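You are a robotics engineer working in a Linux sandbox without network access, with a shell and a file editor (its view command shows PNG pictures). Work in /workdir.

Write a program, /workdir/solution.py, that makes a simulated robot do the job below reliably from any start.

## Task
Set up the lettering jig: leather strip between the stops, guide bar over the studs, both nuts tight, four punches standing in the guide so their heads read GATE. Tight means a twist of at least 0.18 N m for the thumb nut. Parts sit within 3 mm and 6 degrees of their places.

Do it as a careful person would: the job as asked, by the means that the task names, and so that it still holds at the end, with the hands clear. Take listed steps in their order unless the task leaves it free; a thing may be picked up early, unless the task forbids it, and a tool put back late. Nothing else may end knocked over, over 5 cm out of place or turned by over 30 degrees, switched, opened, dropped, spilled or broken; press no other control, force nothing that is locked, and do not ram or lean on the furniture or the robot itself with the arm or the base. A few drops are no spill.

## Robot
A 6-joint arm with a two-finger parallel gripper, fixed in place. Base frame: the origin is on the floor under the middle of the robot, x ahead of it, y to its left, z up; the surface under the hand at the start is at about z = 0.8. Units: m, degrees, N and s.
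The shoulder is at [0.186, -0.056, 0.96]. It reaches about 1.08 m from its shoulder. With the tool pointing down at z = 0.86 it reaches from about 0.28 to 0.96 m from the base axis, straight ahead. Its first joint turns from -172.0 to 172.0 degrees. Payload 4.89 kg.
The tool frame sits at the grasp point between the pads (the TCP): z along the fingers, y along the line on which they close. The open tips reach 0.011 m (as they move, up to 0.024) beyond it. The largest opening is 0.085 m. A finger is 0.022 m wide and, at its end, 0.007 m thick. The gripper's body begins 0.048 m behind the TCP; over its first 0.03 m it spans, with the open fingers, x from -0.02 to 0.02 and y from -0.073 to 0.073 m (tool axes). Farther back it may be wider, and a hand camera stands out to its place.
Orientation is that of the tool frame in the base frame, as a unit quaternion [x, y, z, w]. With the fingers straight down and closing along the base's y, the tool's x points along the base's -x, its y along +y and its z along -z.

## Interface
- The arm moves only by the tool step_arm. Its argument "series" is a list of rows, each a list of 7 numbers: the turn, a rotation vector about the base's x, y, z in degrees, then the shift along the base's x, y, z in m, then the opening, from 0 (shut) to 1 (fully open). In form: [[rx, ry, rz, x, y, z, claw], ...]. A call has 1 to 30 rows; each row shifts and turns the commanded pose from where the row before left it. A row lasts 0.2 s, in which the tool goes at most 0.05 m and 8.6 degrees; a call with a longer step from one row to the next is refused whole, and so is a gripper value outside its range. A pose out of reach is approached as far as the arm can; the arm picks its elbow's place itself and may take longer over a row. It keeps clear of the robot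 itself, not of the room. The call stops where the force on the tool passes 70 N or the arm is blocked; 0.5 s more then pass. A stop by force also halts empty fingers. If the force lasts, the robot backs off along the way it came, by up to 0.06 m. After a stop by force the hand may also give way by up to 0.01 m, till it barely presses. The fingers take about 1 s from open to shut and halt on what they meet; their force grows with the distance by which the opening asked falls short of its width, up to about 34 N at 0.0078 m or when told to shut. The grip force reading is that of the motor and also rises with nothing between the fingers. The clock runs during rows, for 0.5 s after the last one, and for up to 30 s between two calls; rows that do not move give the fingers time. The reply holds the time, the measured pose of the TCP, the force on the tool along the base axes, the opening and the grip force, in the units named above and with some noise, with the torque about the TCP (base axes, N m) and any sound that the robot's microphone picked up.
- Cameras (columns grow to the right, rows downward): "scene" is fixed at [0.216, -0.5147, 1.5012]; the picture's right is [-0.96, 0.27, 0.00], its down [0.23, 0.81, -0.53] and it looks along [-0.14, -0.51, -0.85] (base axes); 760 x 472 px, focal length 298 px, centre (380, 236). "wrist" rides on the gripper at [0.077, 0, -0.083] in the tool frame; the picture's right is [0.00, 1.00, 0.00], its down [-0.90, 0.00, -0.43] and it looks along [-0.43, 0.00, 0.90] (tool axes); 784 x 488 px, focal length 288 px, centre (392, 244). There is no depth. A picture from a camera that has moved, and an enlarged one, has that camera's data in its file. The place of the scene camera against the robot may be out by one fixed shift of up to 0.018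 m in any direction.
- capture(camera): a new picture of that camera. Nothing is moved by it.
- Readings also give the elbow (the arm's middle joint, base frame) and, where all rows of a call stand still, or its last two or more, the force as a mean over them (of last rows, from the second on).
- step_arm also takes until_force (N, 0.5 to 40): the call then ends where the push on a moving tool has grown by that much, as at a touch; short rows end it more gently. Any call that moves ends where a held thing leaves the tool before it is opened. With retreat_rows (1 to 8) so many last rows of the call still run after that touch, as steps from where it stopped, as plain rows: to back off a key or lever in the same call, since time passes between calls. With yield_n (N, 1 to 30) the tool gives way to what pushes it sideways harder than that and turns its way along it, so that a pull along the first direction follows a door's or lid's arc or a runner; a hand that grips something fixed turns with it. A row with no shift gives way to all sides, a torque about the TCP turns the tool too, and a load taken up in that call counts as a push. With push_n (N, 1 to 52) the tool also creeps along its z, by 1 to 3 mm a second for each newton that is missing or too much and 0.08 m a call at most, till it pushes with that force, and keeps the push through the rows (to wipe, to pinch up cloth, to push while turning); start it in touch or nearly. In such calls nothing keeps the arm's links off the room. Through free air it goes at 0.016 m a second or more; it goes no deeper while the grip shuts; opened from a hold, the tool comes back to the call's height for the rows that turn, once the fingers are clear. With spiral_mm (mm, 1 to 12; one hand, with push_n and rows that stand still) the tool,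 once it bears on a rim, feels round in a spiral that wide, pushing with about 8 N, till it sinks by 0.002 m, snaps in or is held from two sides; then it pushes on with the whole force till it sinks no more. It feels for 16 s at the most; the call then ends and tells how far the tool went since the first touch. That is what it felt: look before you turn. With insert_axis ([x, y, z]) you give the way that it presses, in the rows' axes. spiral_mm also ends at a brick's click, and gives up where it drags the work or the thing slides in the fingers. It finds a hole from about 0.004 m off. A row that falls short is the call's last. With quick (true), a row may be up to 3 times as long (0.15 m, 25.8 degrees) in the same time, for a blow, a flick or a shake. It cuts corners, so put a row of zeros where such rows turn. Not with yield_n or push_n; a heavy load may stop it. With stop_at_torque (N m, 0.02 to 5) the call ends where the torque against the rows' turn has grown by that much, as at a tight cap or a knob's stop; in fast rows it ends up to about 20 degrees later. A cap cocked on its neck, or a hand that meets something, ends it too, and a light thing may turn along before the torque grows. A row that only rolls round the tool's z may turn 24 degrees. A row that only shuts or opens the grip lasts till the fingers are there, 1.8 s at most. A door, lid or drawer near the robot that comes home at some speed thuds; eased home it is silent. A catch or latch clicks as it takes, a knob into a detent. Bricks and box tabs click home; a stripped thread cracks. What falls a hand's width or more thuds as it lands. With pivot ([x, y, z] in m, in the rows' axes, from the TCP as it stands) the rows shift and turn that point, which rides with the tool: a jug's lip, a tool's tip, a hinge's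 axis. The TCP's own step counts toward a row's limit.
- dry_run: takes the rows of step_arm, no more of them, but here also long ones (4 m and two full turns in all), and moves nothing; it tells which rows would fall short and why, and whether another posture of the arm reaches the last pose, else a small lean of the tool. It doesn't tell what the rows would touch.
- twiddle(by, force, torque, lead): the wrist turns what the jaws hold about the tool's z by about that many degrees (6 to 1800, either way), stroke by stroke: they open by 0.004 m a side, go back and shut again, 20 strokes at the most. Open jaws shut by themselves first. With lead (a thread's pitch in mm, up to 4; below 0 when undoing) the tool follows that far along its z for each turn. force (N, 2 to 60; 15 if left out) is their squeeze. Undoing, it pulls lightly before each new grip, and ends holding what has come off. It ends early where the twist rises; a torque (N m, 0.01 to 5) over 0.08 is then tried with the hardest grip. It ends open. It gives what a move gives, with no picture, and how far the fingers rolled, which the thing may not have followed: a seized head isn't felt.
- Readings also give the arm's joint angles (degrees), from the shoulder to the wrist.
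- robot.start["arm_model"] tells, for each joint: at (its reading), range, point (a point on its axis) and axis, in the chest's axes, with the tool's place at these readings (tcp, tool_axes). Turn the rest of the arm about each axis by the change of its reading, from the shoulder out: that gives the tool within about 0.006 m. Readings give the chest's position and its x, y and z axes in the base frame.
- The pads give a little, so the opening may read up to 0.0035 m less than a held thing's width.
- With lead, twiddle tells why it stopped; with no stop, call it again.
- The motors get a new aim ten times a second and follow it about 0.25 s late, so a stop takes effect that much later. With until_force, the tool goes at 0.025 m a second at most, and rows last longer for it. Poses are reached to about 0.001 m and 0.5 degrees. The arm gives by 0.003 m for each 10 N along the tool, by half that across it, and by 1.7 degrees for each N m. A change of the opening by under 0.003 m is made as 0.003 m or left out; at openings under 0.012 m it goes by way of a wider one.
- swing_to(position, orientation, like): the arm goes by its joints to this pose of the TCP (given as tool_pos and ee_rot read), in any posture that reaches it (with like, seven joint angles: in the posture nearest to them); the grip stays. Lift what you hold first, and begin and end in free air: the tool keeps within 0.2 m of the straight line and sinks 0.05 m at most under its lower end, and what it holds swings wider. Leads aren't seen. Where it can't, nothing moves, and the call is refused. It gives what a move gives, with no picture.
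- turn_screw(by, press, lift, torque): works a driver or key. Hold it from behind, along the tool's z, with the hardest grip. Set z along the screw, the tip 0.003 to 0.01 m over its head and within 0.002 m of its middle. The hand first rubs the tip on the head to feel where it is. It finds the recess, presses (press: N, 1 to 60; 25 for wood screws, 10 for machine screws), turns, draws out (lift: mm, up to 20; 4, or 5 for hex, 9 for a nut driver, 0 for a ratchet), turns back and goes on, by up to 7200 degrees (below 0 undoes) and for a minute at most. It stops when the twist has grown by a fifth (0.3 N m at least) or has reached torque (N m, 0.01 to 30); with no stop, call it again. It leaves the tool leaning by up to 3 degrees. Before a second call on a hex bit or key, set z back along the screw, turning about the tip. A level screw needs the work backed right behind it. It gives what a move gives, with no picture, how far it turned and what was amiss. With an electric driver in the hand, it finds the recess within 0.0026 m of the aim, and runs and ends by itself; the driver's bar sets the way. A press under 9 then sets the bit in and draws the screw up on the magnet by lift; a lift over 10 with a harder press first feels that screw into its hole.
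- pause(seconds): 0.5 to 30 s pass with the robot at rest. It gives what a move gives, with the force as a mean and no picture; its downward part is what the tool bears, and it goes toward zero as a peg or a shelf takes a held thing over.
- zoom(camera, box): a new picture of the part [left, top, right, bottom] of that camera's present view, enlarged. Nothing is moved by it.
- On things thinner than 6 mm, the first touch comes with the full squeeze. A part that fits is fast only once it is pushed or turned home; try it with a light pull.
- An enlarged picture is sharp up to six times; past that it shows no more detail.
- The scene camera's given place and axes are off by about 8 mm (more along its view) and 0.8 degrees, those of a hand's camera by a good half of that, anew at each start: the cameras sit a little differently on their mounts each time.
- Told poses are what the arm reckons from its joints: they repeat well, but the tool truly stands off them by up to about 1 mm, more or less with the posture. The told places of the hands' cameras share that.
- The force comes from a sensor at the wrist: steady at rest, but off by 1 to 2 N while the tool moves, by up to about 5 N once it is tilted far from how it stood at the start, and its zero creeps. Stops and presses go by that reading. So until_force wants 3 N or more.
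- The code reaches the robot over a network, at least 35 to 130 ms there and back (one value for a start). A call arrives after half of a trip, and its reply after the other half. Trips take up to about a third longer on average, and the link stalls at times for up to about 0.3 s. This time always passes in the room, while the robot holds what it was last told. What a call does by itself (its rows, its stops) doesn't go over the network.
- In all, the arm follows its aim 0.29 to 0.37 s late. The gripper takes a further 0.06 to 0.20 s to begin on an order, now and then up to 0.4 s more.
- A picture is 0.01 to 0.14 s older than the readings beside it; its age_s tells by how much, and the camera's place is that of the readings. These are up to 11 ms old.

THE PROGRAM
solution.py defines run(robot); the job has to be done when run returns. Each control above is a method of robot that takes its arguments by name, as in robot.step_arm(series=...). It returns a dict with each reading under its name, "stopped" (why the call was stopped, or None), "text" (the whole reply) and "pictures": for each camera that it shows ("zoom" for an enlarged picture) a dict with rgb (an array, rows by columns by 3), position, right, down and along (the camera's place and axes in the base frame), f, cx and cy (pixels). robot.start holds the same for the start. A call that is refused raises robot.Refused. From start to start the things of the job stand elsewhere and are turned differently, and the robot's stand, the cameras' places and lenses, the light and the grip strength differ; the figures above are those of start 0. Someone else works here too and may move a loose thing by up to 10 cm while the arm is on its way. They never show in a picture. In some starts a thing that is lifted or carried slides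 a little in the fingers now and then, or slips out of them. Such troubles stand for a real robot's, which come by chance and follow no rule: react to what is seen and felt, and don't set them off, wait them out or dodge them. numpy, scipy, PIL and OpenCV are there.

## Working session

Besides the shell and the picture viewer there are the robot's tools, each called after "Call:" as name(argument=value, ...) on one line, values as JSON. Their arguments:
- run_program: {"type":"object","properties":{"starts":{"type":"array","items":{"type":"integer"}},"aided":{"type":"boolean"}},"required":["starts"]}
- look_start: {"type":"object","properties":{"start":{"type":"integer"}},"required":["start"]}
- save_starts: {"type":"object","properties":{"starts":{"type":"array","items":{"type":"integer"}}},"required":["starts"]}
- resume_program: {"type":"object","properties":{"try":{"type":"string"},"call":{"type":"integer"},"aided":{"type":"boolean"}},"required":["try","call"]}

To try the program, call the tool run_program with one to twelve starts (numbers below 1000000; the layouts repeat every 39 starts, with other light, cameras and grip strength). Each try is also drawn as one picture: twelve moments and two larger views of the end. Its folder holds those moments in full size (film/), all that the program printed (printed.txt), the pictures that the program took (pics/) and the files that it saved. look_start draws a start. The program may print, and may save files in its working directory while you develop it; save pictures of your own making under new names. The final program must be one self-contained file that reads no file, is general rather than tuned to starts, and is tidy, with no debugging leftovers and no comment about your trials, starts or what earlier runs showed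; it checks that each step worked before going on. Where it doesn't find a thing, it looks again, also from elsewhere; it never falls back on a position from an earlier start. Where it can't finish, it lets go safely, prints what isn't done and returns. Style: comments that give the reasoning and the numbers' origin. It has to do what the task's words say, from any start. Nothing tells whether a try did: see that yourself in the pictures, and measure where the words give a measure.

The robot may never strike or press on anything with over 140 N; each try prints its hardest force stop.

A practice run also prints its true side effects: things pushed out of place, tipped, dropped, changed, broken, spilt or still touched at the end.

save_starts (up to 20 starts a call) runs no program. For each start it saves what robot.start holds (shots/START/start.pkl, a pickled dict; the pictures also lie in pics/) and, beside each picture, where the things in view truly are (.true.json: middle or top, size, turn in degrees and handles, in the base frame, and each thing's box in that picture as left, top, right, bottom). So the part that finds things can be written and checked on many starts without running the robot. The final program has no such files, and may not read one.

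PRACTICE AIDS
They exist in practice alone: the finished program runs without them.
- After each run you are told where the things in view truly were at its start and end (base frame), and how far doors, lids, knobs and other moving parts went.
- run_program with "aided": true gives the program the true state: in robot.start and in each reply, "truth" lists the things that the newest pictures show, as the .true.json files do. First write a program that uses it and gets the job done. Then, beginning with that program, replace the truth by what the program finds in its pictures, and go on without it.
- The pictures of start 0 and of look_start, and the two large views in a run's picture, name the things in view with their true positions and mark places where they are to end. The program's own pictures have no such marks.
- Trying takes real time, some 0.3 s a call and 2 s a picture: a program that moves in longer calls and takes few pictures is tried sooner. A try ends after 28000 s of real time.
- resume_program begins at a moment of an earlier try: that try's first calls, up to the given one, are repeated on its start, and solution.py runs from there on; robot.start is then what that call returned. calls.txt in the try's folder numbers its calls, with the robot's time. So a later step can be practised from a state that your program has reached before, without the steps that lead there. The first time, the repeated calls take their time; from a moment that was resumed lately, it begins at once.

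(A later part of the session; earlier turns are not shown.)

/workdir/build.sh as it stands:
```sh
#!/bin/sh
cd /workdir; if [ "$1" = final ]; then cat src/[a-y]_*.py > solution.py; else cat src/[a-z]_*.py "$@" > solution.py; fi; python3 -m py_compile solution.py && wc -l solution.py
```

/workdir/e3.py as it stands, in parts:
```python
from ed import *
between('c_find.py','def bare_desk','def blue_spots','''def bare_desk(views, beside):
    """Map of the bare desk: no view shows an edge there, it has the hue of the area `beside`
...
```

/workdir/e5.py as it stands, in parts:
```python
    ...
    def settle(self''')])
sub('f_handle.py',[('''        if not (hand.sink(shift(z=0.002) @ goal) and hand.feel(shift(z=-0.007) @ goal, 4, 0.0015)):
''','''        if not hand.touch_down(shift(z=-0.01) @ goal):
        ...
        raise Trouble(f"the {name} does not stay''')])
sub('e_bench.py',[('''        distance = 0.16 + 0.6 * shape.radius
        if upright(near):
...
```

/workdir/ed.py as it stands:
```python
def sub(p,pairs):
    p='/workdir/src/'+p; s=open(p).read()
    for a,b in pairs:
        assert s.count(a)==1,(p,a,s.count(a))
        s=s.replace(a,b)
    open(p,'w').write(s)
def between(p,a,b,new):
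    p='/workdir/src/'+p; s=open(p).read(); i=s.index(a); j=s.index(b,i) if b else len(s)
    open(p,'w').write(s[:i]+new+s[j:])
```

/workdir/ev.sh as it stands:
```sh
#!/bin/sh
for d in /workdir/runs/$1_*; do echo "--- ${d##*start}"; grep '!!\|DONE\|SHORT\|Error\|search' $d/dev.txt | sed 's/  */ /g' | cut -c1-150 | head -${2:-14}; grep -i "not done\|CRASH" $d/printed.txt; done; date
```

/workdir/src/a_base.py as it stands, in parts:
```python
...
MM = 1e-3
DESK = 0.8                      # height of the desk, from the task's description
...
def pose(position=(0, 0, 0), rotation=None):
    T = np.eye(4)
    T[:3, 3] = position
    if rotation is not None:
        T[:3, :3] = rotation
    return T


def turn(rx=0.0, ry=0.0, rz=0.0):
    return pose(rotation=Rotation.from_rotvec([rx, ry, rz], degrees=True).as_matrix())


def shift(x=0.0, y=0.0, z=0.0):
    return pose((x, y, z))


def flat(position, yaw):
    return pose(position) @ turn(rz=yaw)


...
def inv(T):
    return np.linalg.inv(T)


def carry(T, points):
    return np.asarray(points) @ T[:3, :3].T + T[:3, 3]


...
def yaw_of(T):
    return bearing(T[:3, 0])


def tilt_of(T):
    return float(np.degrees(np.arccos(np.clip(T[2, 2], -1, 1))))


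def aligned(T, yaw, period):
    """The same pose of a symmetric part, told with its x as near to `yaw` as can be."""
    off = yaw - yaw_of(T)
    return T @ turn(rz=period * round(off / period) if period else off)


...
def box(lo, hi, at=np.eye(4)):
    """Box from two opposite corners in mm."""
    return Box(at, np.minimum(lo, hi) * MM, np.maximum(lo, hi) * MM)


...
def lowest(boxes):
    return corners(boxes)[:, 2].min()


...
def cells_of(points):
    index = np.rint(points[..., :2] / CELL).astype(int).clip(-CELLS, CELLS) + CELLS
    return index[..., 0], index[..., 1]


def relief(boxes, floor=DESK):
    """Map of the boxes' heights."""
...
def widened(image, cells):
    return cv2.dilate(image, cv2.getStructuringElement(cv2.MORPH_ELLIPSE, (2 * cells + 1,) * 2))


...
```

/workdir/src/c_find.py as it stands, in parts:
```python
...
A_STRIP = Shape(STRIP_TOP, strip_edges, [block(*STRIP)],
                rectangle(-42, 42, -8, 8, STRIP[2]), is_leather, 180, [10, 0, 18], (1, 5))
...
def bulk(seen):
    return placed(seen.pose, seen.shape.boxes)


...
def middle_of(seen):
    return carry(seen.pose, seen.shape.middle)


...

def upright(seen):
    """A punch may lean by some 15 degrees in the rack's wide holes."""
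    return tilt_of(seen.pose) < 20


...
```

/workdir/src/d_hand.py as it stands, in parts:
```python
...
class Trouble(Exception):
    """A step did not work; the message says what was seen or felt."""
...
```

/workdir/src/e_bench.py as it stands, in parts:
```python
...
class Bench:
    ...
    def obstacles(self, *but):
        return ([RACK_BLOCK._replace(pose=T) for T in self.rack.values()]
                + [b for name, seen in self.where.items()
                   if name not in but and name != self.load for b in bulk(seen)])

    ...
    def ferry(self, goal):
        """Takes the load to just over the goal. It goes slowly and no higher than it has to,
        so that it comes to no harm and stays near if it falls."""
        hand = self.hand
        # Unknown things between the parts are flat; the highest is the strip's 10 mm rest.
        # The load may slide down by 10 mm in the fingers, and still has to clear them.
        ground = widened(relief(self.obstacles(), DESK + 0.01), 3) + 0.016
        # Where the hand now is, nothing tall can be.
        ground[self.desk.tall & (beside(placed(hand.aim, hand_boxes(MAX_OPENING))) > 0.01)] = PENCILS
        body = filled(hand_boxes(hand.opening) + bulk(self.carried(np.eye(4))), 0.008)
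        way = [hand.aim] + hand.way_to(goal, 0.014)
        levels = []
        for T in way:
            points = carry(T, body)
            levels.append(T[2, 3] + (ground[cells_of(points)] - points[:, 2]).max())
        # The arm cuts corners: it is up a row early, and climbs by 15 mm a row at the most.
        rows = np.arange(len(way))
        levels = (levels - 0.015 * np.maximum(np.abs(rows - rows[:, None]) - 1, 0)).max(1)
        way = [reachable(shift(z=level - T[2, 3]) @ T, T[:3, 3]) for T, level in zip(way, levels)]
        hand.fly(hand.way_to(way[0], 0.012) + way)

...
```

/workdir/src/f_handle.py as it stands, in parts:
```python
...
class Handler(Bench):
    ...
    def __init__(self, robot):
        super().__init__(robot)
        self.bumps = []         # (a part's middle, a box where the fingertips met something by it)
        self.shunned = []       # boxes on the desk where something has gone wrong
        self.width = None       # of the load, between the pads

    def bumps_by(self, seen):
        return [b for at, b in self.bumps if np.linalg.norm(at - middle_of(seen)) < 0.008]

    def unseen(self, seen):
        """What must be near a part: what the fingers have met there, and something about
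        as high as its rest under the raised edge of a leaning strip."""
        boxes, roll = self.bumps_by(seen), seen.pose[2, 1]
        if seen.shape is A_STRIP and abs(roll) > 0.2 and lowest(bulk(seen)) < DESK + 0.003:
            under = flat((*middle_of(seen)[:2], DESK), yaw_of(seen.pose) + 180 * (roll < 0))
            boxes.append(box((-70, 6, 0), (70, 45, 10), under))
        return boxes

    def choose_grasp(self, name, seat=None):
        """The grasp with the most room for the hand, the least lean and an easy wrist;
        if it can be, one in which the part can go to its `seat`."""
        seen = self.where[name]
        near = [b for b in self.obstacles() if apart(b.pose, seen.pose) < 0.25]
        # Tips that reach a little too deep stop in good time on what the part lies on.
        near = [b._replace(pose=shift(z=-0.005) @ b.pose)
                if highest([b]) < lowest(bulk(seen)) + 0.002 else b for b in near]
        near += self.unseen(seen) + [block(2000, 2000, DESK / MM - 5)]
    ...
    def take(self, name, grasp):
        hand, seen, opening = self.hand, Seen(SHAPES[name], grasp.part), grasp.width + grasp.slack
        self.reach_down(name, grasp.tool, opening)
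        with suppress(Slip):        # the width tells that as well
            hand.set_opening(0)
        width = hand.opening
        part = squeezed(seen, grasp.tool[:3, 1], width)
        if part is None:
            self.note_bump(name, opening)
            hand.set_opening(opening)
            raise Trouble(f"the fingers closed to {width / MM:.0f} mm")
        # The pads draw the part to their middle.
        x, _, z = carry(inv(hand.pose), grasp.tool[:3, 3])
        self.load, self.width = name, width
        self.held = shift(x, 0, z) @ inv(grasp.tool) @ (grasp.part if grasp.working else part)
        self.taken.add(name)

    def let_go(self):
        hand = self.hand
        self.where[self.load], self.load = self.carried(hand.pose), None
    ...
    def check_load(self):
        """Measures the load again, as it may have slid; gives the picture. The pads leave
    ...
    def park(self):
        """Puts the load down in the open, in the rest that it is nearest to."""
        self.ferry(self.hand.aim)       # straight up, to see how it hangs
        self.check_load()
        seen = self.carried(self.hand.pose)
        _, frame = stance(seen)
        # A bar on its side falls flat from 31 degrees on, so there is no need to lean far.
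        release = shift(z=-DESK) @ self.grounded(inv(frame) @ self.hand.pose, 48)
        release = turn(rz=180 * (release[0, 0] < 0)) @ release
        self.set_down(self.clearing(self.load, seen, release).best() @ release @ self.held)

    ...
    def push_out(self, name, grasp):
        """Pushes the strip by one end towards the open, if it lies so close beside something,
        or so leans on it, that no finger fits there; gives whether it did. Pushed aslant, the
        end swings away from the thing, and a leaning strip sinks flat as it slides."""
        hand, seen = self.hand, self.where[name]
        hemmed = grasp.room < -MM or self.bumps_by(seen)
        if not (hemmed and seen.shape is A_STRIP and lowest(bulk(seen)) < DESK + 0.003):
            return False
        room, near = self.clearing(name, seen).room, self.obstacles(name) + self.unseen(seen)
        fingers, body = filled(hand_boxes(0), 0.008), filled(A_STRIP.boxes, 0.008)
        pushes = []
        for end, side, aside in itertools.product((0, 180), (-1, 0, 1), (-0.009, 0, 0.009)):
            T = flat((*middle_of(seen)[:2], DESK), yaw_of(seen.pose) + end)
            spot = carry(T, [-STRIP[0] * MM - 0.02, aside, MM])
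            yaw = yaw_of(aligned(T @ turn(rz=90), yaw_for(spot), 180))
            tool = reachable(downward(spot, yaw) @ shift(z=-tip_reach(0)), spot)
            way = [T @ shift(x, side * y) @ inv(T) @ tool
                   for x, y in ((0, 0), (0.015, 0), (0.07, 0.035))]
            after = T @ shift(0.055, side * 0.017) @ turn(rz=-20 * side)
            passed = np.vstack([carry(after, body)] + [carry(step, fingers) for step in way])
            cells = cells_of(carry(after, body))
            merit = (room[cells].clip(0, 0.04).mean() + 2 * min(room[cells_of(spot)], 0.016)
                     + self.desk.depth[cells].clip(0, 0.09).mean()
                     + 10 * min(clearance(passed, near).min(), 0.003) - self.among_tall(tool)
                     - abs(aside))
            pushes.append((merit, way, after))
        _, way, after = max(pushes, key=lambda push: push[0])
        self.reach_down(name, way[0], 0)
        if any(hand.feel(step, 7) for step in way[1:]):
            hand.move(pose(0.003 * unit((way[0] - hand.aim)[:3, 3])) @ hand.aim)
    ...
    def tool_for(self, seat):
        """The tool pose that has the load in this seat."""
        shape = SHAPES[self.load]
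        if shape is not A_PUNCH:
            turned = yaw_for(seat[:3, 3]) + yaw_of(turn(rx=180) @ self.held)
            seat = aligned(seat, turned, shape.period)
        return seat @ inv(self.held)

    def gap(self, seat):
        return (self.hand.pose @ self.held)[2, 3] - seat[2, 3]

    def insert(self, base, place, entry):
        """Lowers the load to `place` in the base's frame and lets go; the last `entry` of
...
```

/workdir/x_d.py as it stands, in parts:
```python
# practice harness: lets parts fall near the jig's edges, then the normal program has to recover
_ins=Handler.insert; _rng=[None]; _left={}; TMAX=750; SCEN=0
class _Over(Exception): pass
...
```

View /workdir/v/a.png

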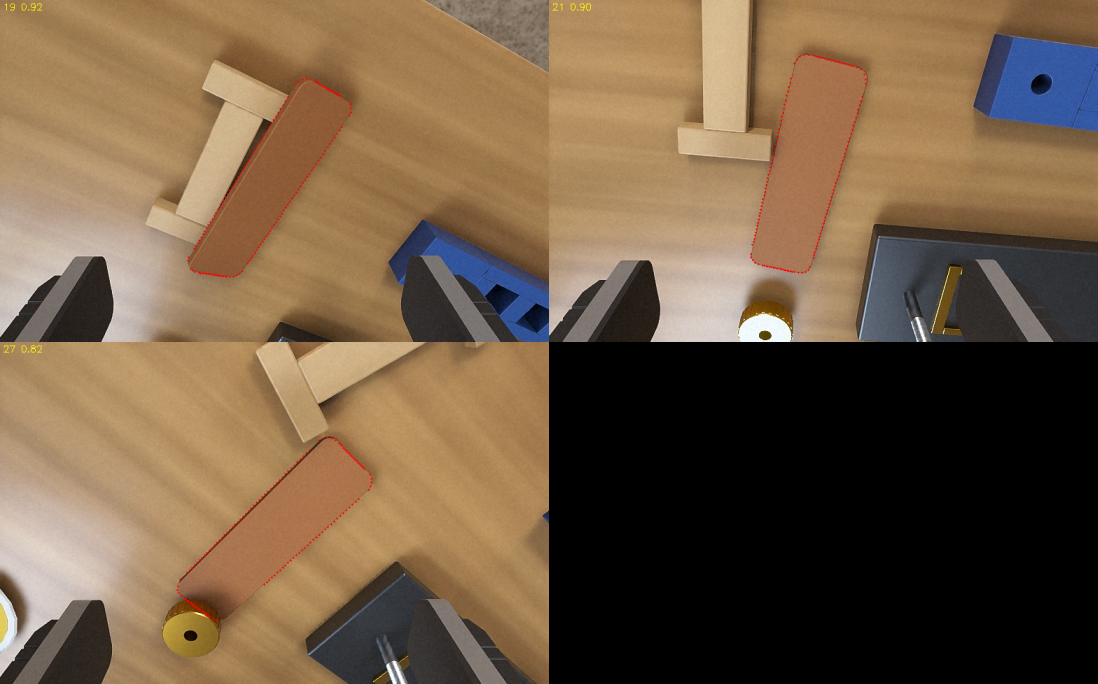

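```bash
cd /workdir && cat > /tmp/e.py <<'E'
import sys; sys.path.insert(0,'/workdir')
from ed import *
between('f_handle.py',"    def bumps_by","    def choose_grasp",'''    def unseen(self, seen):
        """What must be near a part: what the fingers have met there and, where the strip has
        leant sideways, something about as high as its rest."""
        boxes = [b for at, b in self.bumps if np.linalg.norm(at - middle_of(seen)) < 0.008]
        if seen.shape is A_STRIP:
            roll = seen.pose[2, 1]
            if abs(roll) > 0.2 and on_desk(seen):
                under = flat((*middle_of(seen)[:2], DESK), yaw_of(seen.pose) + 180 * (roll < 0))
                self.prop = [box((-55, 6, 0), (55, 45, 10), under)]
            boxes += self.prop
        return boxes

''')
sub('c_find.py',[("def upright(seen):","def on_desk(seen):\n    return lowest(bulk(seen)) < DESK + 0.003\n\n\ndef upright(seen):")])
sub('f_handle.py',[("""        self.shunned = []""","""        self.prop = []          # a box for what the strip has last leant on
        self.shunned = []"""),
("""        hemmed = grasp.room < -MM or self.bumps_by(seen)
        if not (hemmed and seen.shape is A_STRIP and lowest(bulk(seen)) < DESK + 0.003):
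""","""        if not (seen.shape is A_STRIP and on_desk(seen) and grasp.room < -MM):
"""),
("""            after = T @ shift(0.055, side * 0.017) @ turn(rz=-20 * side)
            passed = np.vstack([carry(after, body)] + [carry(step, fingers) for step in way])
            cells = cells_of(carry(after, body))
""","""            # Its far end may follow sideways, or not.
            after = T @ shift(0.055, side * 0.017) @ turn(rz=-10 * side)
            covered = np.vstack([carry(after @ turn(rz=a * side), body) for a in (-10, 10)])
            passed = np.vstack([covered] + [carry(step, fingers) for step in way])
            cells = cells_of(covered)
"""),
("""        self.ferry(self.hand.aim)       # straight up, to see how it hangs
        self.check_load()
""",""),
("""        self.taken.add(name)
""","""        self.taken.add(name)
        self.ferry(hand.aim)        # straight up, to see how it hangs before it passes anything
        self.check_load()
"""),
("""            seat = aligned(seat, turned, shape.period)
        return seat @ inv(self.held)
""","""            seat = aligned(seat, turned, shape.period)
        tool = seat @ inv(self.held)
        if tilt_of(tool) < 150:     # leant further, the hand would meet the parts on the jig
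            raise Trouble(f"the {self.load} has turned in the fingers")
        return tool
""")])
sub('e_bench.py',[("""        # The load may slide down by 10 mm in the fingers, and still has to clear them.
        ground = widened(relief(self.obstacles(), DESK + 0.01), 3) + 0.016""","""        # A load that slides down by 15 mm in the fingers still has to clear them.
        ground = widened(relief(self.obstacles(), DESK + 0.01), 3) + 0.021""")])
E
python3 /tmp/e.py && python3 t44.py 2>&1 | tail -1; grep " 93[5-9]\.\| 94[0-4]\." runs/034_start10/calls.txt
```

```text
24 strip 10.9s
391 936.0 s step_arm
392 937.6 s step_arm
393 942.5 s step_arm
394 943.8 s step_arm
395 944.8 s step_arm
396 944.9 s zoom
```

```bash
cd /workdir && sed -i 's/TMAX=750; SCEN=0/TMAX=1150; SCEN=1/' x_d.py && ./build.sh x_d.py
```

```text
2412 solution.py
```

Call:
run_program(starts=[10,127,75,76,77,64,66,93], aided=true)

```text
start 10: the program ran to its end; ended at 1438 s after 907 calls; force stops 1, the hardest at 84 N; side effects: none; picture: runs/035_start10/film.png
truly, at the start (base frame, m): lettering jig middle [0.485, 0.488, 0.826], turned -96.0 degrees; leather strip middle [0.367, 0.358, 0.81], turned 170.0 degrees; guide bar middle [0.385, 0.527, 0.809], turned -98.0 degrees; letter punch middle [0.501, 0.643, 0.835], turned -104.0 degrees; letter punch middle [0.455, 0.654, 0.835], turned -104.0 degrees; letter punch middle [0.513, 0.689, 0.835], turned -104.0 degrees; letter punch middle [0.466, 0.701, 0.835], turned -104.0 degrees; thumb nut middle [0.503, 0.342, 0.808], turned 77.0 degrees; thumb nut middle [0.578, 0.397, 0.808], turned 7.0 degrees; wooden rest middle [0.365, 0.334, 0.805], turned -6.0 degrees; badge blank middle [0.596, 0.236,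 0.803], turned -96.0 degrees; badge blank middle [0.59, 0.166, 0.803], turned -96.0 degrees; badge blank middle [0.583, 0.097, 0.803], turned -96.0 degrees; booklet middle [0.591, -0.025, 0.802], turned -96.0 degrees
truly, at the end (base frame, m): lettering jig middle [0.486, 0.488, 0.826], turned -96.0 degrees; leather strip middle [0.487, 0.488, 0.817], turned -96.0 degrees; guide bar middle [0.486, 0.487, 0.828], turned -96.0 degrees; letter punch middle [0.491, 0.526, 0.849], turned -96.0 degrees; letter punch middle [0.488, 0.5, 0.849], turned -95.0 degrees; letter punch middle [0.485, 0.474, 0.849], turned -95.0 degrees; letter punch middle [0.482, 0.448, 0.849], turned -96.0 degrees; thumb nut middle [0.493, 0.562, 0.851], turned -161.0 degrees; thumb nut middle [0.478, 0.414, 0.851], turned 144.0 degrees; wooden rest middle [0.366, 0.332, 0.805], turned -6.0 degrees; punch rack middle [0.484, 0.672, 0.81], turned -104.0 degrees; pencil middle [0.724, 0.52, 0.895], turned 84.0 degrees; leather key fob middle [0.715, 0.425, 0.802], turned -96.0 degrees; badge blank middle [0.596, 0.236, 0.803], turned -96.0 degrees; leather key fob middle [0.709, 0.366, 0.802], turned -96.0 degrees; pencil middle [0.729, 0.565, 0.895], turned 84.0 degrees
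trouble: a part slipped out of the fingers
trouble: drop
trouble: drop
trouble: drop
trouble: drop
trouble: drop
trouble: a part slipped out of the fingers

start 127: the program ran to its end; ended at 1445 s after 893 calls; force stops 0; side effects: none; picture: runs/035_start127/film.png
truly, at the start (base frame, m): lettering jig middle [0.485, 0.488, 0.826], turned -96.0 degrees; leather strip middle [0.367, 0.358, 0.81], turned 170.0 degrees; guide bar middle [0.385, 0.527, 0.809], turned -98.0 degrees; letter punch middle [0.501, 0.643, 0.835], turned -104.0 degrees; letter punch middle [0.455, 0.654, 0.835], turned -104.0 degrees; letter punch middle [0.513, 0.689, 0.835], turned -104.0 degrees; letter punch middle [0.466, 0.701, 0.835], turned -104.0 degrees; thumb nut middle [0.503, 0.342, 0.808], turned 77.0 degrees; thumb nut middle [0.578, 0.397, 0.808], turned 7.0 degrees; wooden rest middle [0.365, 0.334, 0.805], turned -6.0 degrees; badge blank middle [0.596, 0.236, 0.803], turned -96.0 degrees; badge blank middle [0.59, 0.166, 0.803], turned -96.0 degrees; badge blank middle [0.583, 0.097, 0.803], turned -96.0 degrees; leather key fob middle [0.704, 0.306, 0.802], turned -96.0 degrees; leather key fob middle [0.709, 0.366, 0.802], turned -96.0 degrees; pencil middle [0.724, 0.52, 0.895], turned 84.0 degrees
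truly, at the end (base frame, m): lettering jig middle [0.485, 0.488, 0.826], turned -96.0 degrees; leather strip middle [0.485, 0.488, 0.817], turned -96.0 degrees; guide bar middle [0.486, 0.488, 0.828], turned -96.0 degrees; letter punch middle [0.49, 0.527, 0.849], turned -96.0 degrees; letter punch middle [0.488, 0.502, 0.849], turned -96.0 degrees; letter punch middle [0.484, 0.476, 0.849], turned -96.0 degrees; letter punch middle [0.482, 0.449, 0.849], turned -96.0 degrees; thumb nut middle [0.478, 0.414, 0.851], turned -133.0 degrees; thumb nut middle [0.492, 0.562, 0.851], turned 19.0 degrees; wooden rest middle [0.366, 0.333, 0.805], turned -6.0 degrees; punch rack middle [0.484, 0.672, 0.81], turned -104.0 degrees; pencil middle [0.724, 0.52, 0.895], turned 84.0 degrees; leather key fob middle [0.715, 0.425, 0.802], turned -96.0 degrees; leather key fob middle [0.709, 0.366, 0.802], turned -96.0 degrees; badge blank middle [0.596, 0.236, 0.803], turned -96.0 degrees; pencil middle [0.729, 0.565, 0.895], turned 84.0 degrees
trouble: drop
trouble: a part slipped out of the fingers
trouble: a part slipped out of the fingers
trouble: drop
trouble: a part slipped out of the fingers
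trouble: drop
trouble: drop
trouble: a part slipped out of the fingers
trouble: a part slipped out of the fingers

start 75: the program ran to its end; ended at 1219 s after 762 calls; force stops 0; side effects: none; picture: runs/035_start75/film.png
truly, at the start (base frame, m): lettering jig middle [0.645, -0.583, 0.826], turned -178.0 degrees; leather strip middle [0.475, -0.485, 0.812], turned -129.0 degrees; guide bar middle [0.656, -0.489, 0.809], turned 169.0 degrees; letter punch middle [0.787, -0.492, 0.835], turned 179.0 degrees; letter punch middle [0.788, -0.444, 0.835], turned 179.0 degrees; letter punch middle [0.835, -0.493, 0.835], turned 179.0 degrees; letter punch middle [0.836, -0.445, 0.835], turned 179.0 degrees; thumb nut middle [0.529, -0.717, 0.808], turned 22.0 degrees; thumb nut middle [0.442, -0.623, 0.808], turned 16.0 degrees; booklet middle [0.15, -0.754, 0.802], turned -178.0 degrees; badge blank middle [0.269, -0.73, 0.803], turned -178.0 degrees; booklet middle [0.025, -0.758, 0.802], turned -178.0 degrees; badge blank middle [0.339, -0.728, 0.803], turned -178.0 degrees
truly, at the end (base frame, m): lettering jig middle [0.645, -0.583, 0.826], turned -178.0 degrees; leather strip middle [0.645, -0.583, 0.817], turned 3.0 degrees; guide bar middle [0.645, -0.583, 0.828], turned -177.0 degrees; letter punch middle [0.684, -0.581, 0.849], turned -177.0 degrees; letter punch middle [0.658, -0.582, 0.849], turned -178.0 degrees; letter punch middle [0.631, -0.583, 0.849], turned -177.0 degrees; letter punch middle [0.606, -0.585, 0.849], turned -178.0 degrees; thumb nut middle [0.571, -0.586, 0.851], turned 23.0 degrees; thumb nut middle [0.719, -0.581, 0.851], turned -162.0 degrees; wooden rest middle [0.477, -0.483, 0.805],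 turned -88.0 degrees; pencil middle [0.707, -0.816, 0.895], turned 2.0 degrees; leather key fob middle [0.612, -0.819, 0.802], turned -178.0 degrees; punch rack middle [0.812, -0.468, 0.81], turned 179.0 degrees; badge blank middle [0.409, -0.726, 0.803], turned -178.0 degrees; leather key fob middle [0.552, -0.821, 0.802], turned -178.0 degrees; pencil middle [0.752, -0.815, 0.895], turned 2.0 degrees
trouble: drop
trouble: drop
trouble: drop
trouble: drop
trouble: drop

start 76: the program ran to its end; ended at 1107 s after 698 calls; force stops 0; side effects: none; picture: runs/035_start76/film.png
truly, at the start (base frame, m): lettering jig middle [0.577, -0.437, 0.826], turned -3.0 degrees; leather strip middle [0.369, -0.388, 0.812], turned -78.0 degrees; guide bar middle [0.549, -0.311, 0.809], turned -159.0 degrees; letter punch middle [0.685, -0.306, 0.835], turned 147.0 degrees; letter punch middle [0.712, -0.266, 0.835], turned 147.0 degrees; letter punch middle [0.725, -0.332, 0.835], turned 147.0 degrees; letter punch middle [0.752, -0.292, 0.835], turned 147.0 degrees; thumb nut middle [0.532, -0.558, 0.808], turned -11.0 degrees; thumb nut middle [0.418, -0.337, 0.808], turned 9.0 degrees; punch rack middle [0.719, -0.299, 0.81], turned 147.0 degrees; wooden rest middle [0.369, -0.388, 0.805], turned -78.0 degrees; pencil middle [0.626, -0.656, 0.895], turned 7.0 degrees; pencil middle [0.67, -0.651, 0.895], turned 7.0 degrees
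truly, at the end (base frame, m): lettering jig middle [0.577, -0.437, 0.826], turned -3.0 degrees; guide bar middle [0.576, -0.437, 0.828], turned 177.0 degrees; letter punch middle [0.615, -0.44, 0.849], turned 177.0 degrees; letter punch middle [0.589, -0.438, 0.849], turned 177.0 degrees; letter punch middle [0.563, -0.437, 0.849], turned 177.0 degrees; letter punch middle [0.537, -0.435, 0.849], turned 177.0 degrees; thumb nut middle [0.651, -0.442, 0.851], turned 65.0 degrees; thumb nut middle [0.503, -0.433, 0.851], turned 11.0 degrees; wooden rest middle [0.369, -0.388, 0.805], turned -78.0 degrees; pencil middle [0.626, -0.656, 0.895], turned 7.0 degrees; punch rack middle [0.719, -0.299, 0.81], turned 147.0 degrees; pencil middle [0.67, -0.651, 0.895], turned 7.0 degrees; leather key fob middle [0.531, -0.667, 0.802], turned -173.0 degrees; pencil stand middle [0.67, -0.651, 0.825], turned -173.0 degrees; leather key fob middle [0.472, -0.674, 0.802], turned -173.0 degrees; pencil middle [0.715, -0.646, 0.895], turned 7.0 degrees
truly, parts that move: laminator power switch slides from 0 (shut) to 14 (open) mm: 0 at the start, 0 to 0 on the way, 0 at the end
trouble: drop
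trouble: drop
trouble: drop
trouble: drop
trouble: drop

start 77: the program ran to its end; ended at 1262 s after 797 calls; force stops 0; side effects: none; picture: runs/035_start77/film.png
truly, at the start (base frame, m): lettering jig middle [0.468, -0.513, 0.826], turned 173.0 degrees; leather strip middle [0.323, -0.469, 0.812], turned -95.0 degrees; guide bar middle [0.466, -0.419, 0.809], turned 162.0 degrees; letter punch middle [0.61, -0.414, 0.835], turned 145.0 degrees; letter punch middle [0.637, -0.375, 0.835], turned 145.0 degrees; letter punch middle [0.65, -0.442, 0.835], turned 145.0 degrees; letter punch middle [0.677, -0.402, 0.835], turned 145.0 degrees; thumb nut middle [0.378, -0.626, 0.808], turned 132.0 degrees; thumb nut middle [0.257, -0.369, 0.808], turned 26.0 degrees; punch rack middle [0.643, -0.408, 0.81], turned 145.0 degrees; wooden rest middle [0.323, -0.469, 0.805], turned -95.0 degrees
truly, at the end (base frame, m): lettering jig middle [0.468, -0.513, 0.826], turned 173.0 degrees; leather strip middle [0.468, -0.513, 0.817], turned -8.0 degrees; guide bar middle [0.468, -0.514, 0.828], turned 173.0 degrees; letter punch middle [0.506, -0.519, 0.849], turned 172.0 degrees; letter punch middle [0.48, -0.516, 0.849], turned 173.0 degrees; letter punch middle [0.455, -0.512, 0.849], turned 173.0 degrees; letter punch middle [0.6, -0.369, 0.835], turned 173.0 degrees; thumb nut middle [0.541, -0.523, 0.851], turned -68.0 degrees; thumb nut middle [0.394, -0.503, 0.851], turned -47.0 degrees; wooden rest middle [0.314, -0.466, 0.805], turned -84.0 degrees; punch rack middle [0.568, -0.39, 0.81], turned 173.0 degrees; pencil middle [0.492, -0.753, 0.895], turned -7.0 degrees; pencil middle [0.537, -0.758, 0.895], turned -7.0 degrees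; leather key fob middle [0.398, -0.741, 0.802], turned 173.0 degrees; leather key fob middle [0.338, -0.733, 0.802], turned 173.0 degrees; pencil stand middle [0.537, -0.758, 0.825], turned 173.0 degrees
trouble: a part slipped out of the fingers
trouble: drop
trouble: the fingers met something on the way down
trouble: drop
trouble: the G has turned in the fingers
trouble: drop
trouble: a part slipped out of the fingers

start 64: the program ran to its end; ended at 1181 s after 718 calls; force stops 0; side effects: none; picture: runs/035_start64/film.png
truly, at the start (base frame, m): lettering jig middle [0.497, -0.719, 0.826], turned 168.0 degrees; leather strip middle [0.35, -0.574, 0.812], turned -74.0 degrees; guide bar middle [0.552, -0.592, 0.809], turned 159.0 degrees; letter punch middle [0.674, -0.643, 0.835], turned 153.0 degrees; letter punch middle [0.695, -0.6, 0.835], turned 153.0 degrees; letter punch middle [0.716, -0.664, 0.835], turned 153.0 degrees; letter punch middle [0.738, -0.622, 0.835], turned 153.0 degrees; thumb nut middle [0.329, -0.807, 0.808], turned -15.0 degrees; thumb nut middle [0.42, -0.603, 0.808], turned -71.0 degrees; wooden rest middle [0.357, -0.582, 0.805], turned -102.0 degrees
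truly, at the end (base frame, m): lettering jig middle [0.497, -0.719, 0.826], turned 168.0 degrees; leather strip middle [0.497, -0.719, 0.817], turned -12.0 degrees; guide bar middle [0.496, -0.719, 0.828], turned 168.0 degrees; letter punch middle [0.534, -0.727, 0.849], turned 168.0 degrees; letter punch middle [0.509, -0.722, 0.849], turned 168.0 degrees; letter punch middle [0.483, -0.717, 0.849], turned 168.0 degrees; thumb nut middle [0.425, -0.704, 0.851], turned -152.0 degrees; thumb nut middle [0.569, -0.735, 0.851], turned -161.0 degrees; wooden rest middle [0.356, -0.583, 0.805], turned -102.0 degrees; pencil middle [0.501, -0.96, 0.895], turned -12.0 degrees; leather key fob middle [0.409, -0.941, 0.802], turned 168.0 degrees; pencil middle [0.545, -0.97, 0.895], turned -12.0 degrees; punch rack middle [0.706, -0.632, 0.81], turned 154.0 degrees; leather key fob middle [0.35, -0.928, 0.802], turned 168.0 degrees; pencil stand middle [0.545, -0.97, 0.825], turned 168.0 degrees; badge blank middle [0.234, -0.801, 0.803], turned 168.0 degrees
trouble: the fingers closed to 0 mm
trouble: the arm cannot get there
trouble: a part slipped out of the fingers
trouble: drop
trouble: a part slipped out of the fingers
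trouble: a part slipped out of the fingers
trouble: a part slipped out of the fingers
trouble: a part slipped out of the fingers

start 66: the program ran to its end; ended at 1210 s after 737 calls; force stops 0; side effects: none; picture: runs/035_start66/film.png
truly, at the start (base frame, m): lettering jig middle [0.582, -0.516, 0.826], turned -173.0 degrees; leather strip middle [0.344, -0.566, 0.812], turned -68.0 degrees; guide bar middle [0.604, -0.393, 0.809], turned 146.0 degrees; letter punch middle [0.747, -0.406, 0.835], turned -171.0 degrees; letter punch middle [0.739, -0.359, 0.835], turned -171.0 degrees; letter punch middle [0.794, -0.399, 0.835], turned -171.0 degrees; letter punch middle [0.787, -0.352, 0.835], turned -171.0 degrees; thumb nut middle [0.411, -0.522, 0.808], turned -27.0 degrees; thumb nut middle [0.462, -0.661, 0.808], turned 30.0 degrees; punch rack middle [0.767, -0.379, 0.81], turned -171.0 degrees
truly, at the end (base frame, m): lettering jig middle [0.582, -0.516, 0.826], turned -173.0 degrees; leather strip middle [0.582, -0.516, 0.817], turned 7.0 degrees; guide bar middle [0.583, -0.516, 0.828], turned -173.0 degrees; letter punch middle [0.621, -0.511, 0.849], turned -173.0 degrees; letter punch middle [0.596, -0.514, 0.849], turned -173.0 degrees; letter punch middle [0.57, -0.518, 0.849], turned -173.0 degrees; letter punch middle [0.787, -0.352, 0.835], turned -171.0 degrees; thumb nut middle [0.656, -0.506, 0.851], turned 4.0 degrees; thumb nut middle [0.509, -0.526, 0.851], turned -161.0 degrees; wooden rest middle [0.344, -0.567, 0.805], turned -68.0 degrees; pencil middle [0.711, -0.736, 0.895], turned 7.0 degrees; punch rack middle [0.767, -0.379, 0.81], turned -171.0 degrees; leather key fob middle [0.573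, -0.754, 0.802], turned -173.0 degrees; pencil stand middle [0.711, -0.736, 0.825], turned -173.0 degrees; leather key fob middle [0.513, -0.762, 0.802], turned -173.0 degrees; pencil middle [0.756, -0.73, 0.895], turned 7.0 degrees
trouble: drop
trouble: a part slipped out of the fingers
trouble: drop
trouble: the fingers met something on the way down
trouble: a part slipped out of the fingers
trouble: drop

start 93: the program ran to its end; ended at 1387 s after 850 calls; force stops 0; side effects: none; picture: runs/035_start93/film.png
truly, at the start (base frame, m): lettering jig middle [0.529, -0.53, 0.826], turned 177.0 degrees; leather strip middle [0.308, -0.464, 0.812], turned 5.0 degrees; guide bar middle [0.607, -0.4, 0.809], turned 156.0 degrees; letter punch middle [0.688, -0.58, 0.835], turned -179.0 degrees; letter punch middle [0.687, -0.532, 0.835], turned -179.0 degrees; letter punch middle [0.736, -0.579, 0.835], turned -179.0 degrees; letter punch middle [0.735, -0.531, 0.835], turned -179.0 degrees; thumb nut middle [0.355, -0.538, 0.808], turned 12.0 degrees; thumb nut middle [0.428, -0.644, 0.808], turned -8.0 degrees
truly, at the end (base frame, m): lettering jig middle [0.529, -0.53, 0.826], turned 177.0 degrees; guide bar middle [0.528, -0.53, 0.828], turned 178.0 degrees; letter punch middle [0.567, -0.531, 0.849], turned 178.0 degrees; letter punch middle [0.541, -0.53, 0.849], turned 175.0 degrees; letter punch middle [0.515, -0.529, 0.849], turned 178.0 degrees; letter punch middle [0.489, -0.528, 0.849], turned 178.0 degrees; thumb nut middle [0.455, -0.527, 0.851], turned -72.0 degrees; thumb nut middle [0.603, -0.533, 0.851], turned 115.0 degrees; wooden rest middle [0.305, -0.447, 0.805], turned -80.0 degrees; punch rack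 middle [0.712, -0.555, 0.81], turned -179.0 degrees; leather key fob middle [0.478, -0.763, 0.802], turned 177.0 degrees; badge blank middle [0.283, -0.654, 0.803], turned 177.0 degrees; leather key fob middle [0.418, -0.76, 0.802], turned 177.0 degrees; leather key fob middle [0.358, -0.758, 0.802], turned 177.0 degrees; pencil stand middle [0.618, -0.769, 0.825], turned 177.0 degrees; pencil middle [0.663, -0.771, 0.895], turned -3.0 degrees
trouble: a part slipped out of the fingers
trouble: drop
trouble: drop
trouble: drop
trouble: drop
trouble: the fingers closed to 0 mm
```

```bash
cd /workdir && ls && wc -l src/*.py && cat build.sh && ./ev.sh 035 | head -100; grep "passed its limit" runs/035*/dev.txt
```

```text
__pycache__
build.sh
dev0.py
dr.sh
drops.py
e1.py
e2.py
e3.py
e4.py
e5.py
ed.py
ev.sh
exp1.py
exp2.py
exp3.py
lib.py
m2.py
meas.py
mont.py
ortho.py
pics
runs
sh.py
sheet.py
shots
show.py
solution.py
src
src_011
src_018
src_019
src_027
src_028
src_030
start0
t1.py
t10.py
t11.py
t12.py
t2.py
t20.py
t3.py
t30.py
t31.py
t32.py
t33.py
t34.py
t35.py
t36.py
t37.py
t38.py
t4.py
t40.py
t41.py
t42.py
t43.py
t44.py
t45.py
t46.py
t47.py
t48.py
t49.py
t5.py
t50.py
t51.py
t52.py
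t53.py
t54.py
t55.py
t6.py
t7.py
t8.py
t9.py
tab.py
tl.py
tq.sh
tr.sh
v
x_d.py
x_drop.py
x_e.py
x_f.py
x_r.py
x_s.py
x_tight.py
   268 src/a_base.py
   349 src/b_parts.py
   389 src/c_find.py
   231 src/d_hand.py
   315 src/e_bench.py
   468 src/f_handle.py
   278 src/g_job.py
    76 src/z_dev.py
  2374 total
#!/bin/sh
cd /workdir; if [ "$1" = final ]; then cat src/[a-y]_*.py > solution.py; else cat src/[a-z]_*.py "$@" > solution.py; fi; python3 -m py_compile solution.py && wc -l solution.py
--- 10
 103.9 !! a part slipped out of the fingers ['lay_strip', '_insert', 'insert', 'check_load'] [488.4 512.8 846.4 y-95.5 t179.7]
 105.4 search strip
 214.9 !! drop ['start_nut', '_insert'] [443.8 448.7 911.8 y-134.1 t143.7]
 215.7 search first nut
 426.5 !! drop ['start_nut', '_insert'] [451.7 473.5 918.8 y-136.3 t142.4]
 427.4 search second nut
 547.8 search second nut
 762.7 !! drop ['stand_punch', '_insert'] [507.2 551.4 936.5 y-67.2 t179.6]
 763.5 search T
 972.0 !! drop ['stand_punch', '_insert'] [466.3 506.9 957.2 y-98.8 t179.3]
 972.9 search E
1122.1 !! drop ['stand_punch', '_insert'] [472.4 451.1 957.6 y-94.3 t178.6]
1123.0 search E
1278.8 !! a part slipped out of the fingers ['stand_punch', '_insert', 'insert', 'ferry', 'fly', 'follow', 'step'] [411.5 528.2 888.6 y159.2 t179.6]
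--- 127
 194.2 !! drop ['start_nut', '_insert'] [443.3 450.6 915.4 y-134.1 t144.3]
 195.2 search first nut
 249.9 !! a part slipped out of the fingers ['start_nut', 'fetch', 'take', 'ferry', 'fly', 'follow', 'step'] [395.1 465.6 861.2 y-128.8 t179.8]
 251.4 search first nut
 307.4 !! a part slipped out of the fingers ['start_nut', 'fetch', 'take', 'ferry', 'fly', 'follow', 'step'] [354.0 492.8 864.7 y-46.9 t179.7]
 308.9 search first nut
 430.2 search first nut
 554.8 !! drop ['start_nut', '_insert'] [452.5 474.8 914.2 y-136.1 t142.6]
 555.7 search second nut
 620.9 !! a part slipped out of the fingers ['start_nut', 'fetch', 'take', 'ferry', 'fly', 'follow', 'step'] [426.6 430.7 861.7 y-179.7 t179.5]
 622.4 search second nut
 899.8 !! drop ['stand_punch', '_insert'] [506.7 553.6 934.8 y-67.7 t179.2]
 900.7 search T
1108.1 !! drop ['stand_punch', '_insert'] [466.7 509.4 956.0 y-99.4 t179.3]
--- 64
 172.6 !! the fingers closed to 0 mm ['start_nut', 'fetch', 'take'] [329.4 -806.3 829.0 y60.3 t179.5]
 208.3 search first nut
 301.2 SHORT : row 2 (row 2: joint 3 at its end (1 is at the shoulder); short by 0.004 m and 8.0 degrees) [583.6 -773.8 889.6 y105.8 t170.0] [-62.2, 7
 301.2 !! the arm cannot get there ['start_nut', '_insert', 'move', 'fly', 'follow', 'step'] [583.6 -773.8 889.6 y105.8 t170.0]
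 345.8 !! a part slipped out of the fingers ['start_nut', '_insert', 'insert', 'ferry', 'fly', 'follow', 'step'] [487.7 -680.5 886.5 y112.8 t179.2]
 347.4 search first nut
 476.1 search first nut
 607.2 !! drop ['start_nut', '_insert'] [569.1 -777.9 910.9 y119.1 t148.9]
 608.1 search second nut
 751.4 !! a part slipped out of the fingers ['start_nut', '_insert', 'insert', 'ferry', 'fly', 'follow', 'step'] [294.7 -643.8 858.9 y95.6 t179.6]
 753.0 search second nut
 820.1 !! a part slipped out of the fingers ['start_nut', 'fetch', 'park', 'set_down', 'ferry', 'fly', 'follow', 'step'] [216.1 -632.8 856.1 y59.8 t17
 821.7 search second nut
1032.4 !! a part slipped out of the fingers ['stand_punch', 'fetch', 'take', 'ferry', 'fly', 'follow', 'step'] [713.0 -662.8 897.7 y153.7 t169.6]
--- 66
 178.2 !! drop ['start_nut', '_insert'] [547.9 -546.9 894.1 y102.8 t136.0]
 179.2 search first nut
 332.9 !! a part slipped out of the fingers ['start_nut', 'fetch', 'take', 'ferry', 'fly', 'follow', 'step'] [529.5 -663.6 866.1 y90.4 t179.9]
 334.4 search first nut
 533.2 !! drop ['start_nut', '_insert'] [509.6 -502.0 916.5 y73.6 t137.1]
 534.1 search second nut
 633.2 !! the fingers met something on the way down ['start_nut', 'fetch', 'take', 'reach_down'] [367.6 -506.5 832.1 y103.4 t179.9]
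 718.5 !! a part slipped out of the fingers ['start_nut', 'fetch', 'tumble', 'take', 'ferry', 'fly', 'follow', 'step'] [300.9 -454.8 859.0 y176.6 t145
 720.0 search second nut
 808.0 search second nut
1040.0 !! drop ['stand_punch', '_insert'] [544.2 -529.3 940.4 y172.3 t179.1]
1040.9 search T
1210.1 == DONE test
--- 75
 220.1 !! drop ['start_nut', '_insert'] [635.0 -540.3 897.7 y157.6 t136.3]
 221.0 search second nut
 346.1 search second nut
 567.6 !! drop ['stand_punch', '_insert'] [694.3 -602.0 956.6 y-173.6 t174.6]
 568.5 search T
 772.0 !! drop ['stand_punch', '_insert'] [611.0 -560.1 955.8 y-108.7 t179.3]
 772.9 search E
 938.4 !! drop ['stand_punch', '_insert'] [708.7 -571.7 953.4 y-126.9 t179.1]
 939.3 search E
1109.1 !! drop ['stand_punch', '_insert'] [717.8 -605.9 953.3 y-10.5 t178.3]
1110.0 search E
1219.1 == DONE test
--- 76
 195.4 !! drop ['start_nut', '_insert'] [487.5 -448.7 918.5 y130.7 t144.7]
 196.3 search second nut
 407.8 !! drop ['stand_punch', '_insert'] [543.2 -450.4 942.6 y166.0 t178.9]
 408.7 search T
 614.7 !! drop ['stand_punch', '_insert'] [521.2 -457.4 942.6 y171.9 t179.3]
 615.6 search E
 776.9 !! drop ['stand_punch', '_insert'] [619.1 -464.6 956.5 y3.2 t178.7]
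 777.8 search E
 937.4 !! drop ['stand_punch', '_insert'] [561.3 -411.9 957.3 y-76.9 t178.8]
 938.3 search E
1106.7 == DONE test
--- 77
 143.4 !! a part slipped out of the fingers ['lay_bar', 'fetch', 'take', 'ferry', 'fly', 'follow', 'step'] [465.9 -418.1 859.7 y161.4 t179.9]
 144.9 search bar
 260.5 !! drop ['start_nut', '_insert'] [430.3 -469.8 901.9 y124.8 t144.1]
 261.4 search first nut
 313.3 !! the fingers met something on the way down ['start_nut', 'fetch', 'take', 'reach_down'] [345.6 -440.1 829.2 y151.8 t159.9]
 334.5 search first nut
 552.9 !! drop ['start_nut', '_insert'] [454.7 -479.1 914.3 y123.8 t143.2]
 553.8 search second nut
 680.8 search second nut
 800.9 !! the G has turned in the fingers ['stand_punch', '_insert', 'insert', 'tool_for'] [609.4 -414.4 895.7 y145.3 t179.8]
 838.1 search G
 911.5 search A
1014.5 !! drop ['stand_punch', '_insert'] [531.2 -535.3 935.2 y-159.6 t179.6]
1015.4 search T
--- 93
runs/035_start10/dev.txt:  99.5    stop: r4: the force on the tool passed its limit at 84 N (the readings are from after the stop) [487.5 512.5 842.9 y-95.5 t179.7] [0.6, 0.1, 0.9] w0.0
```

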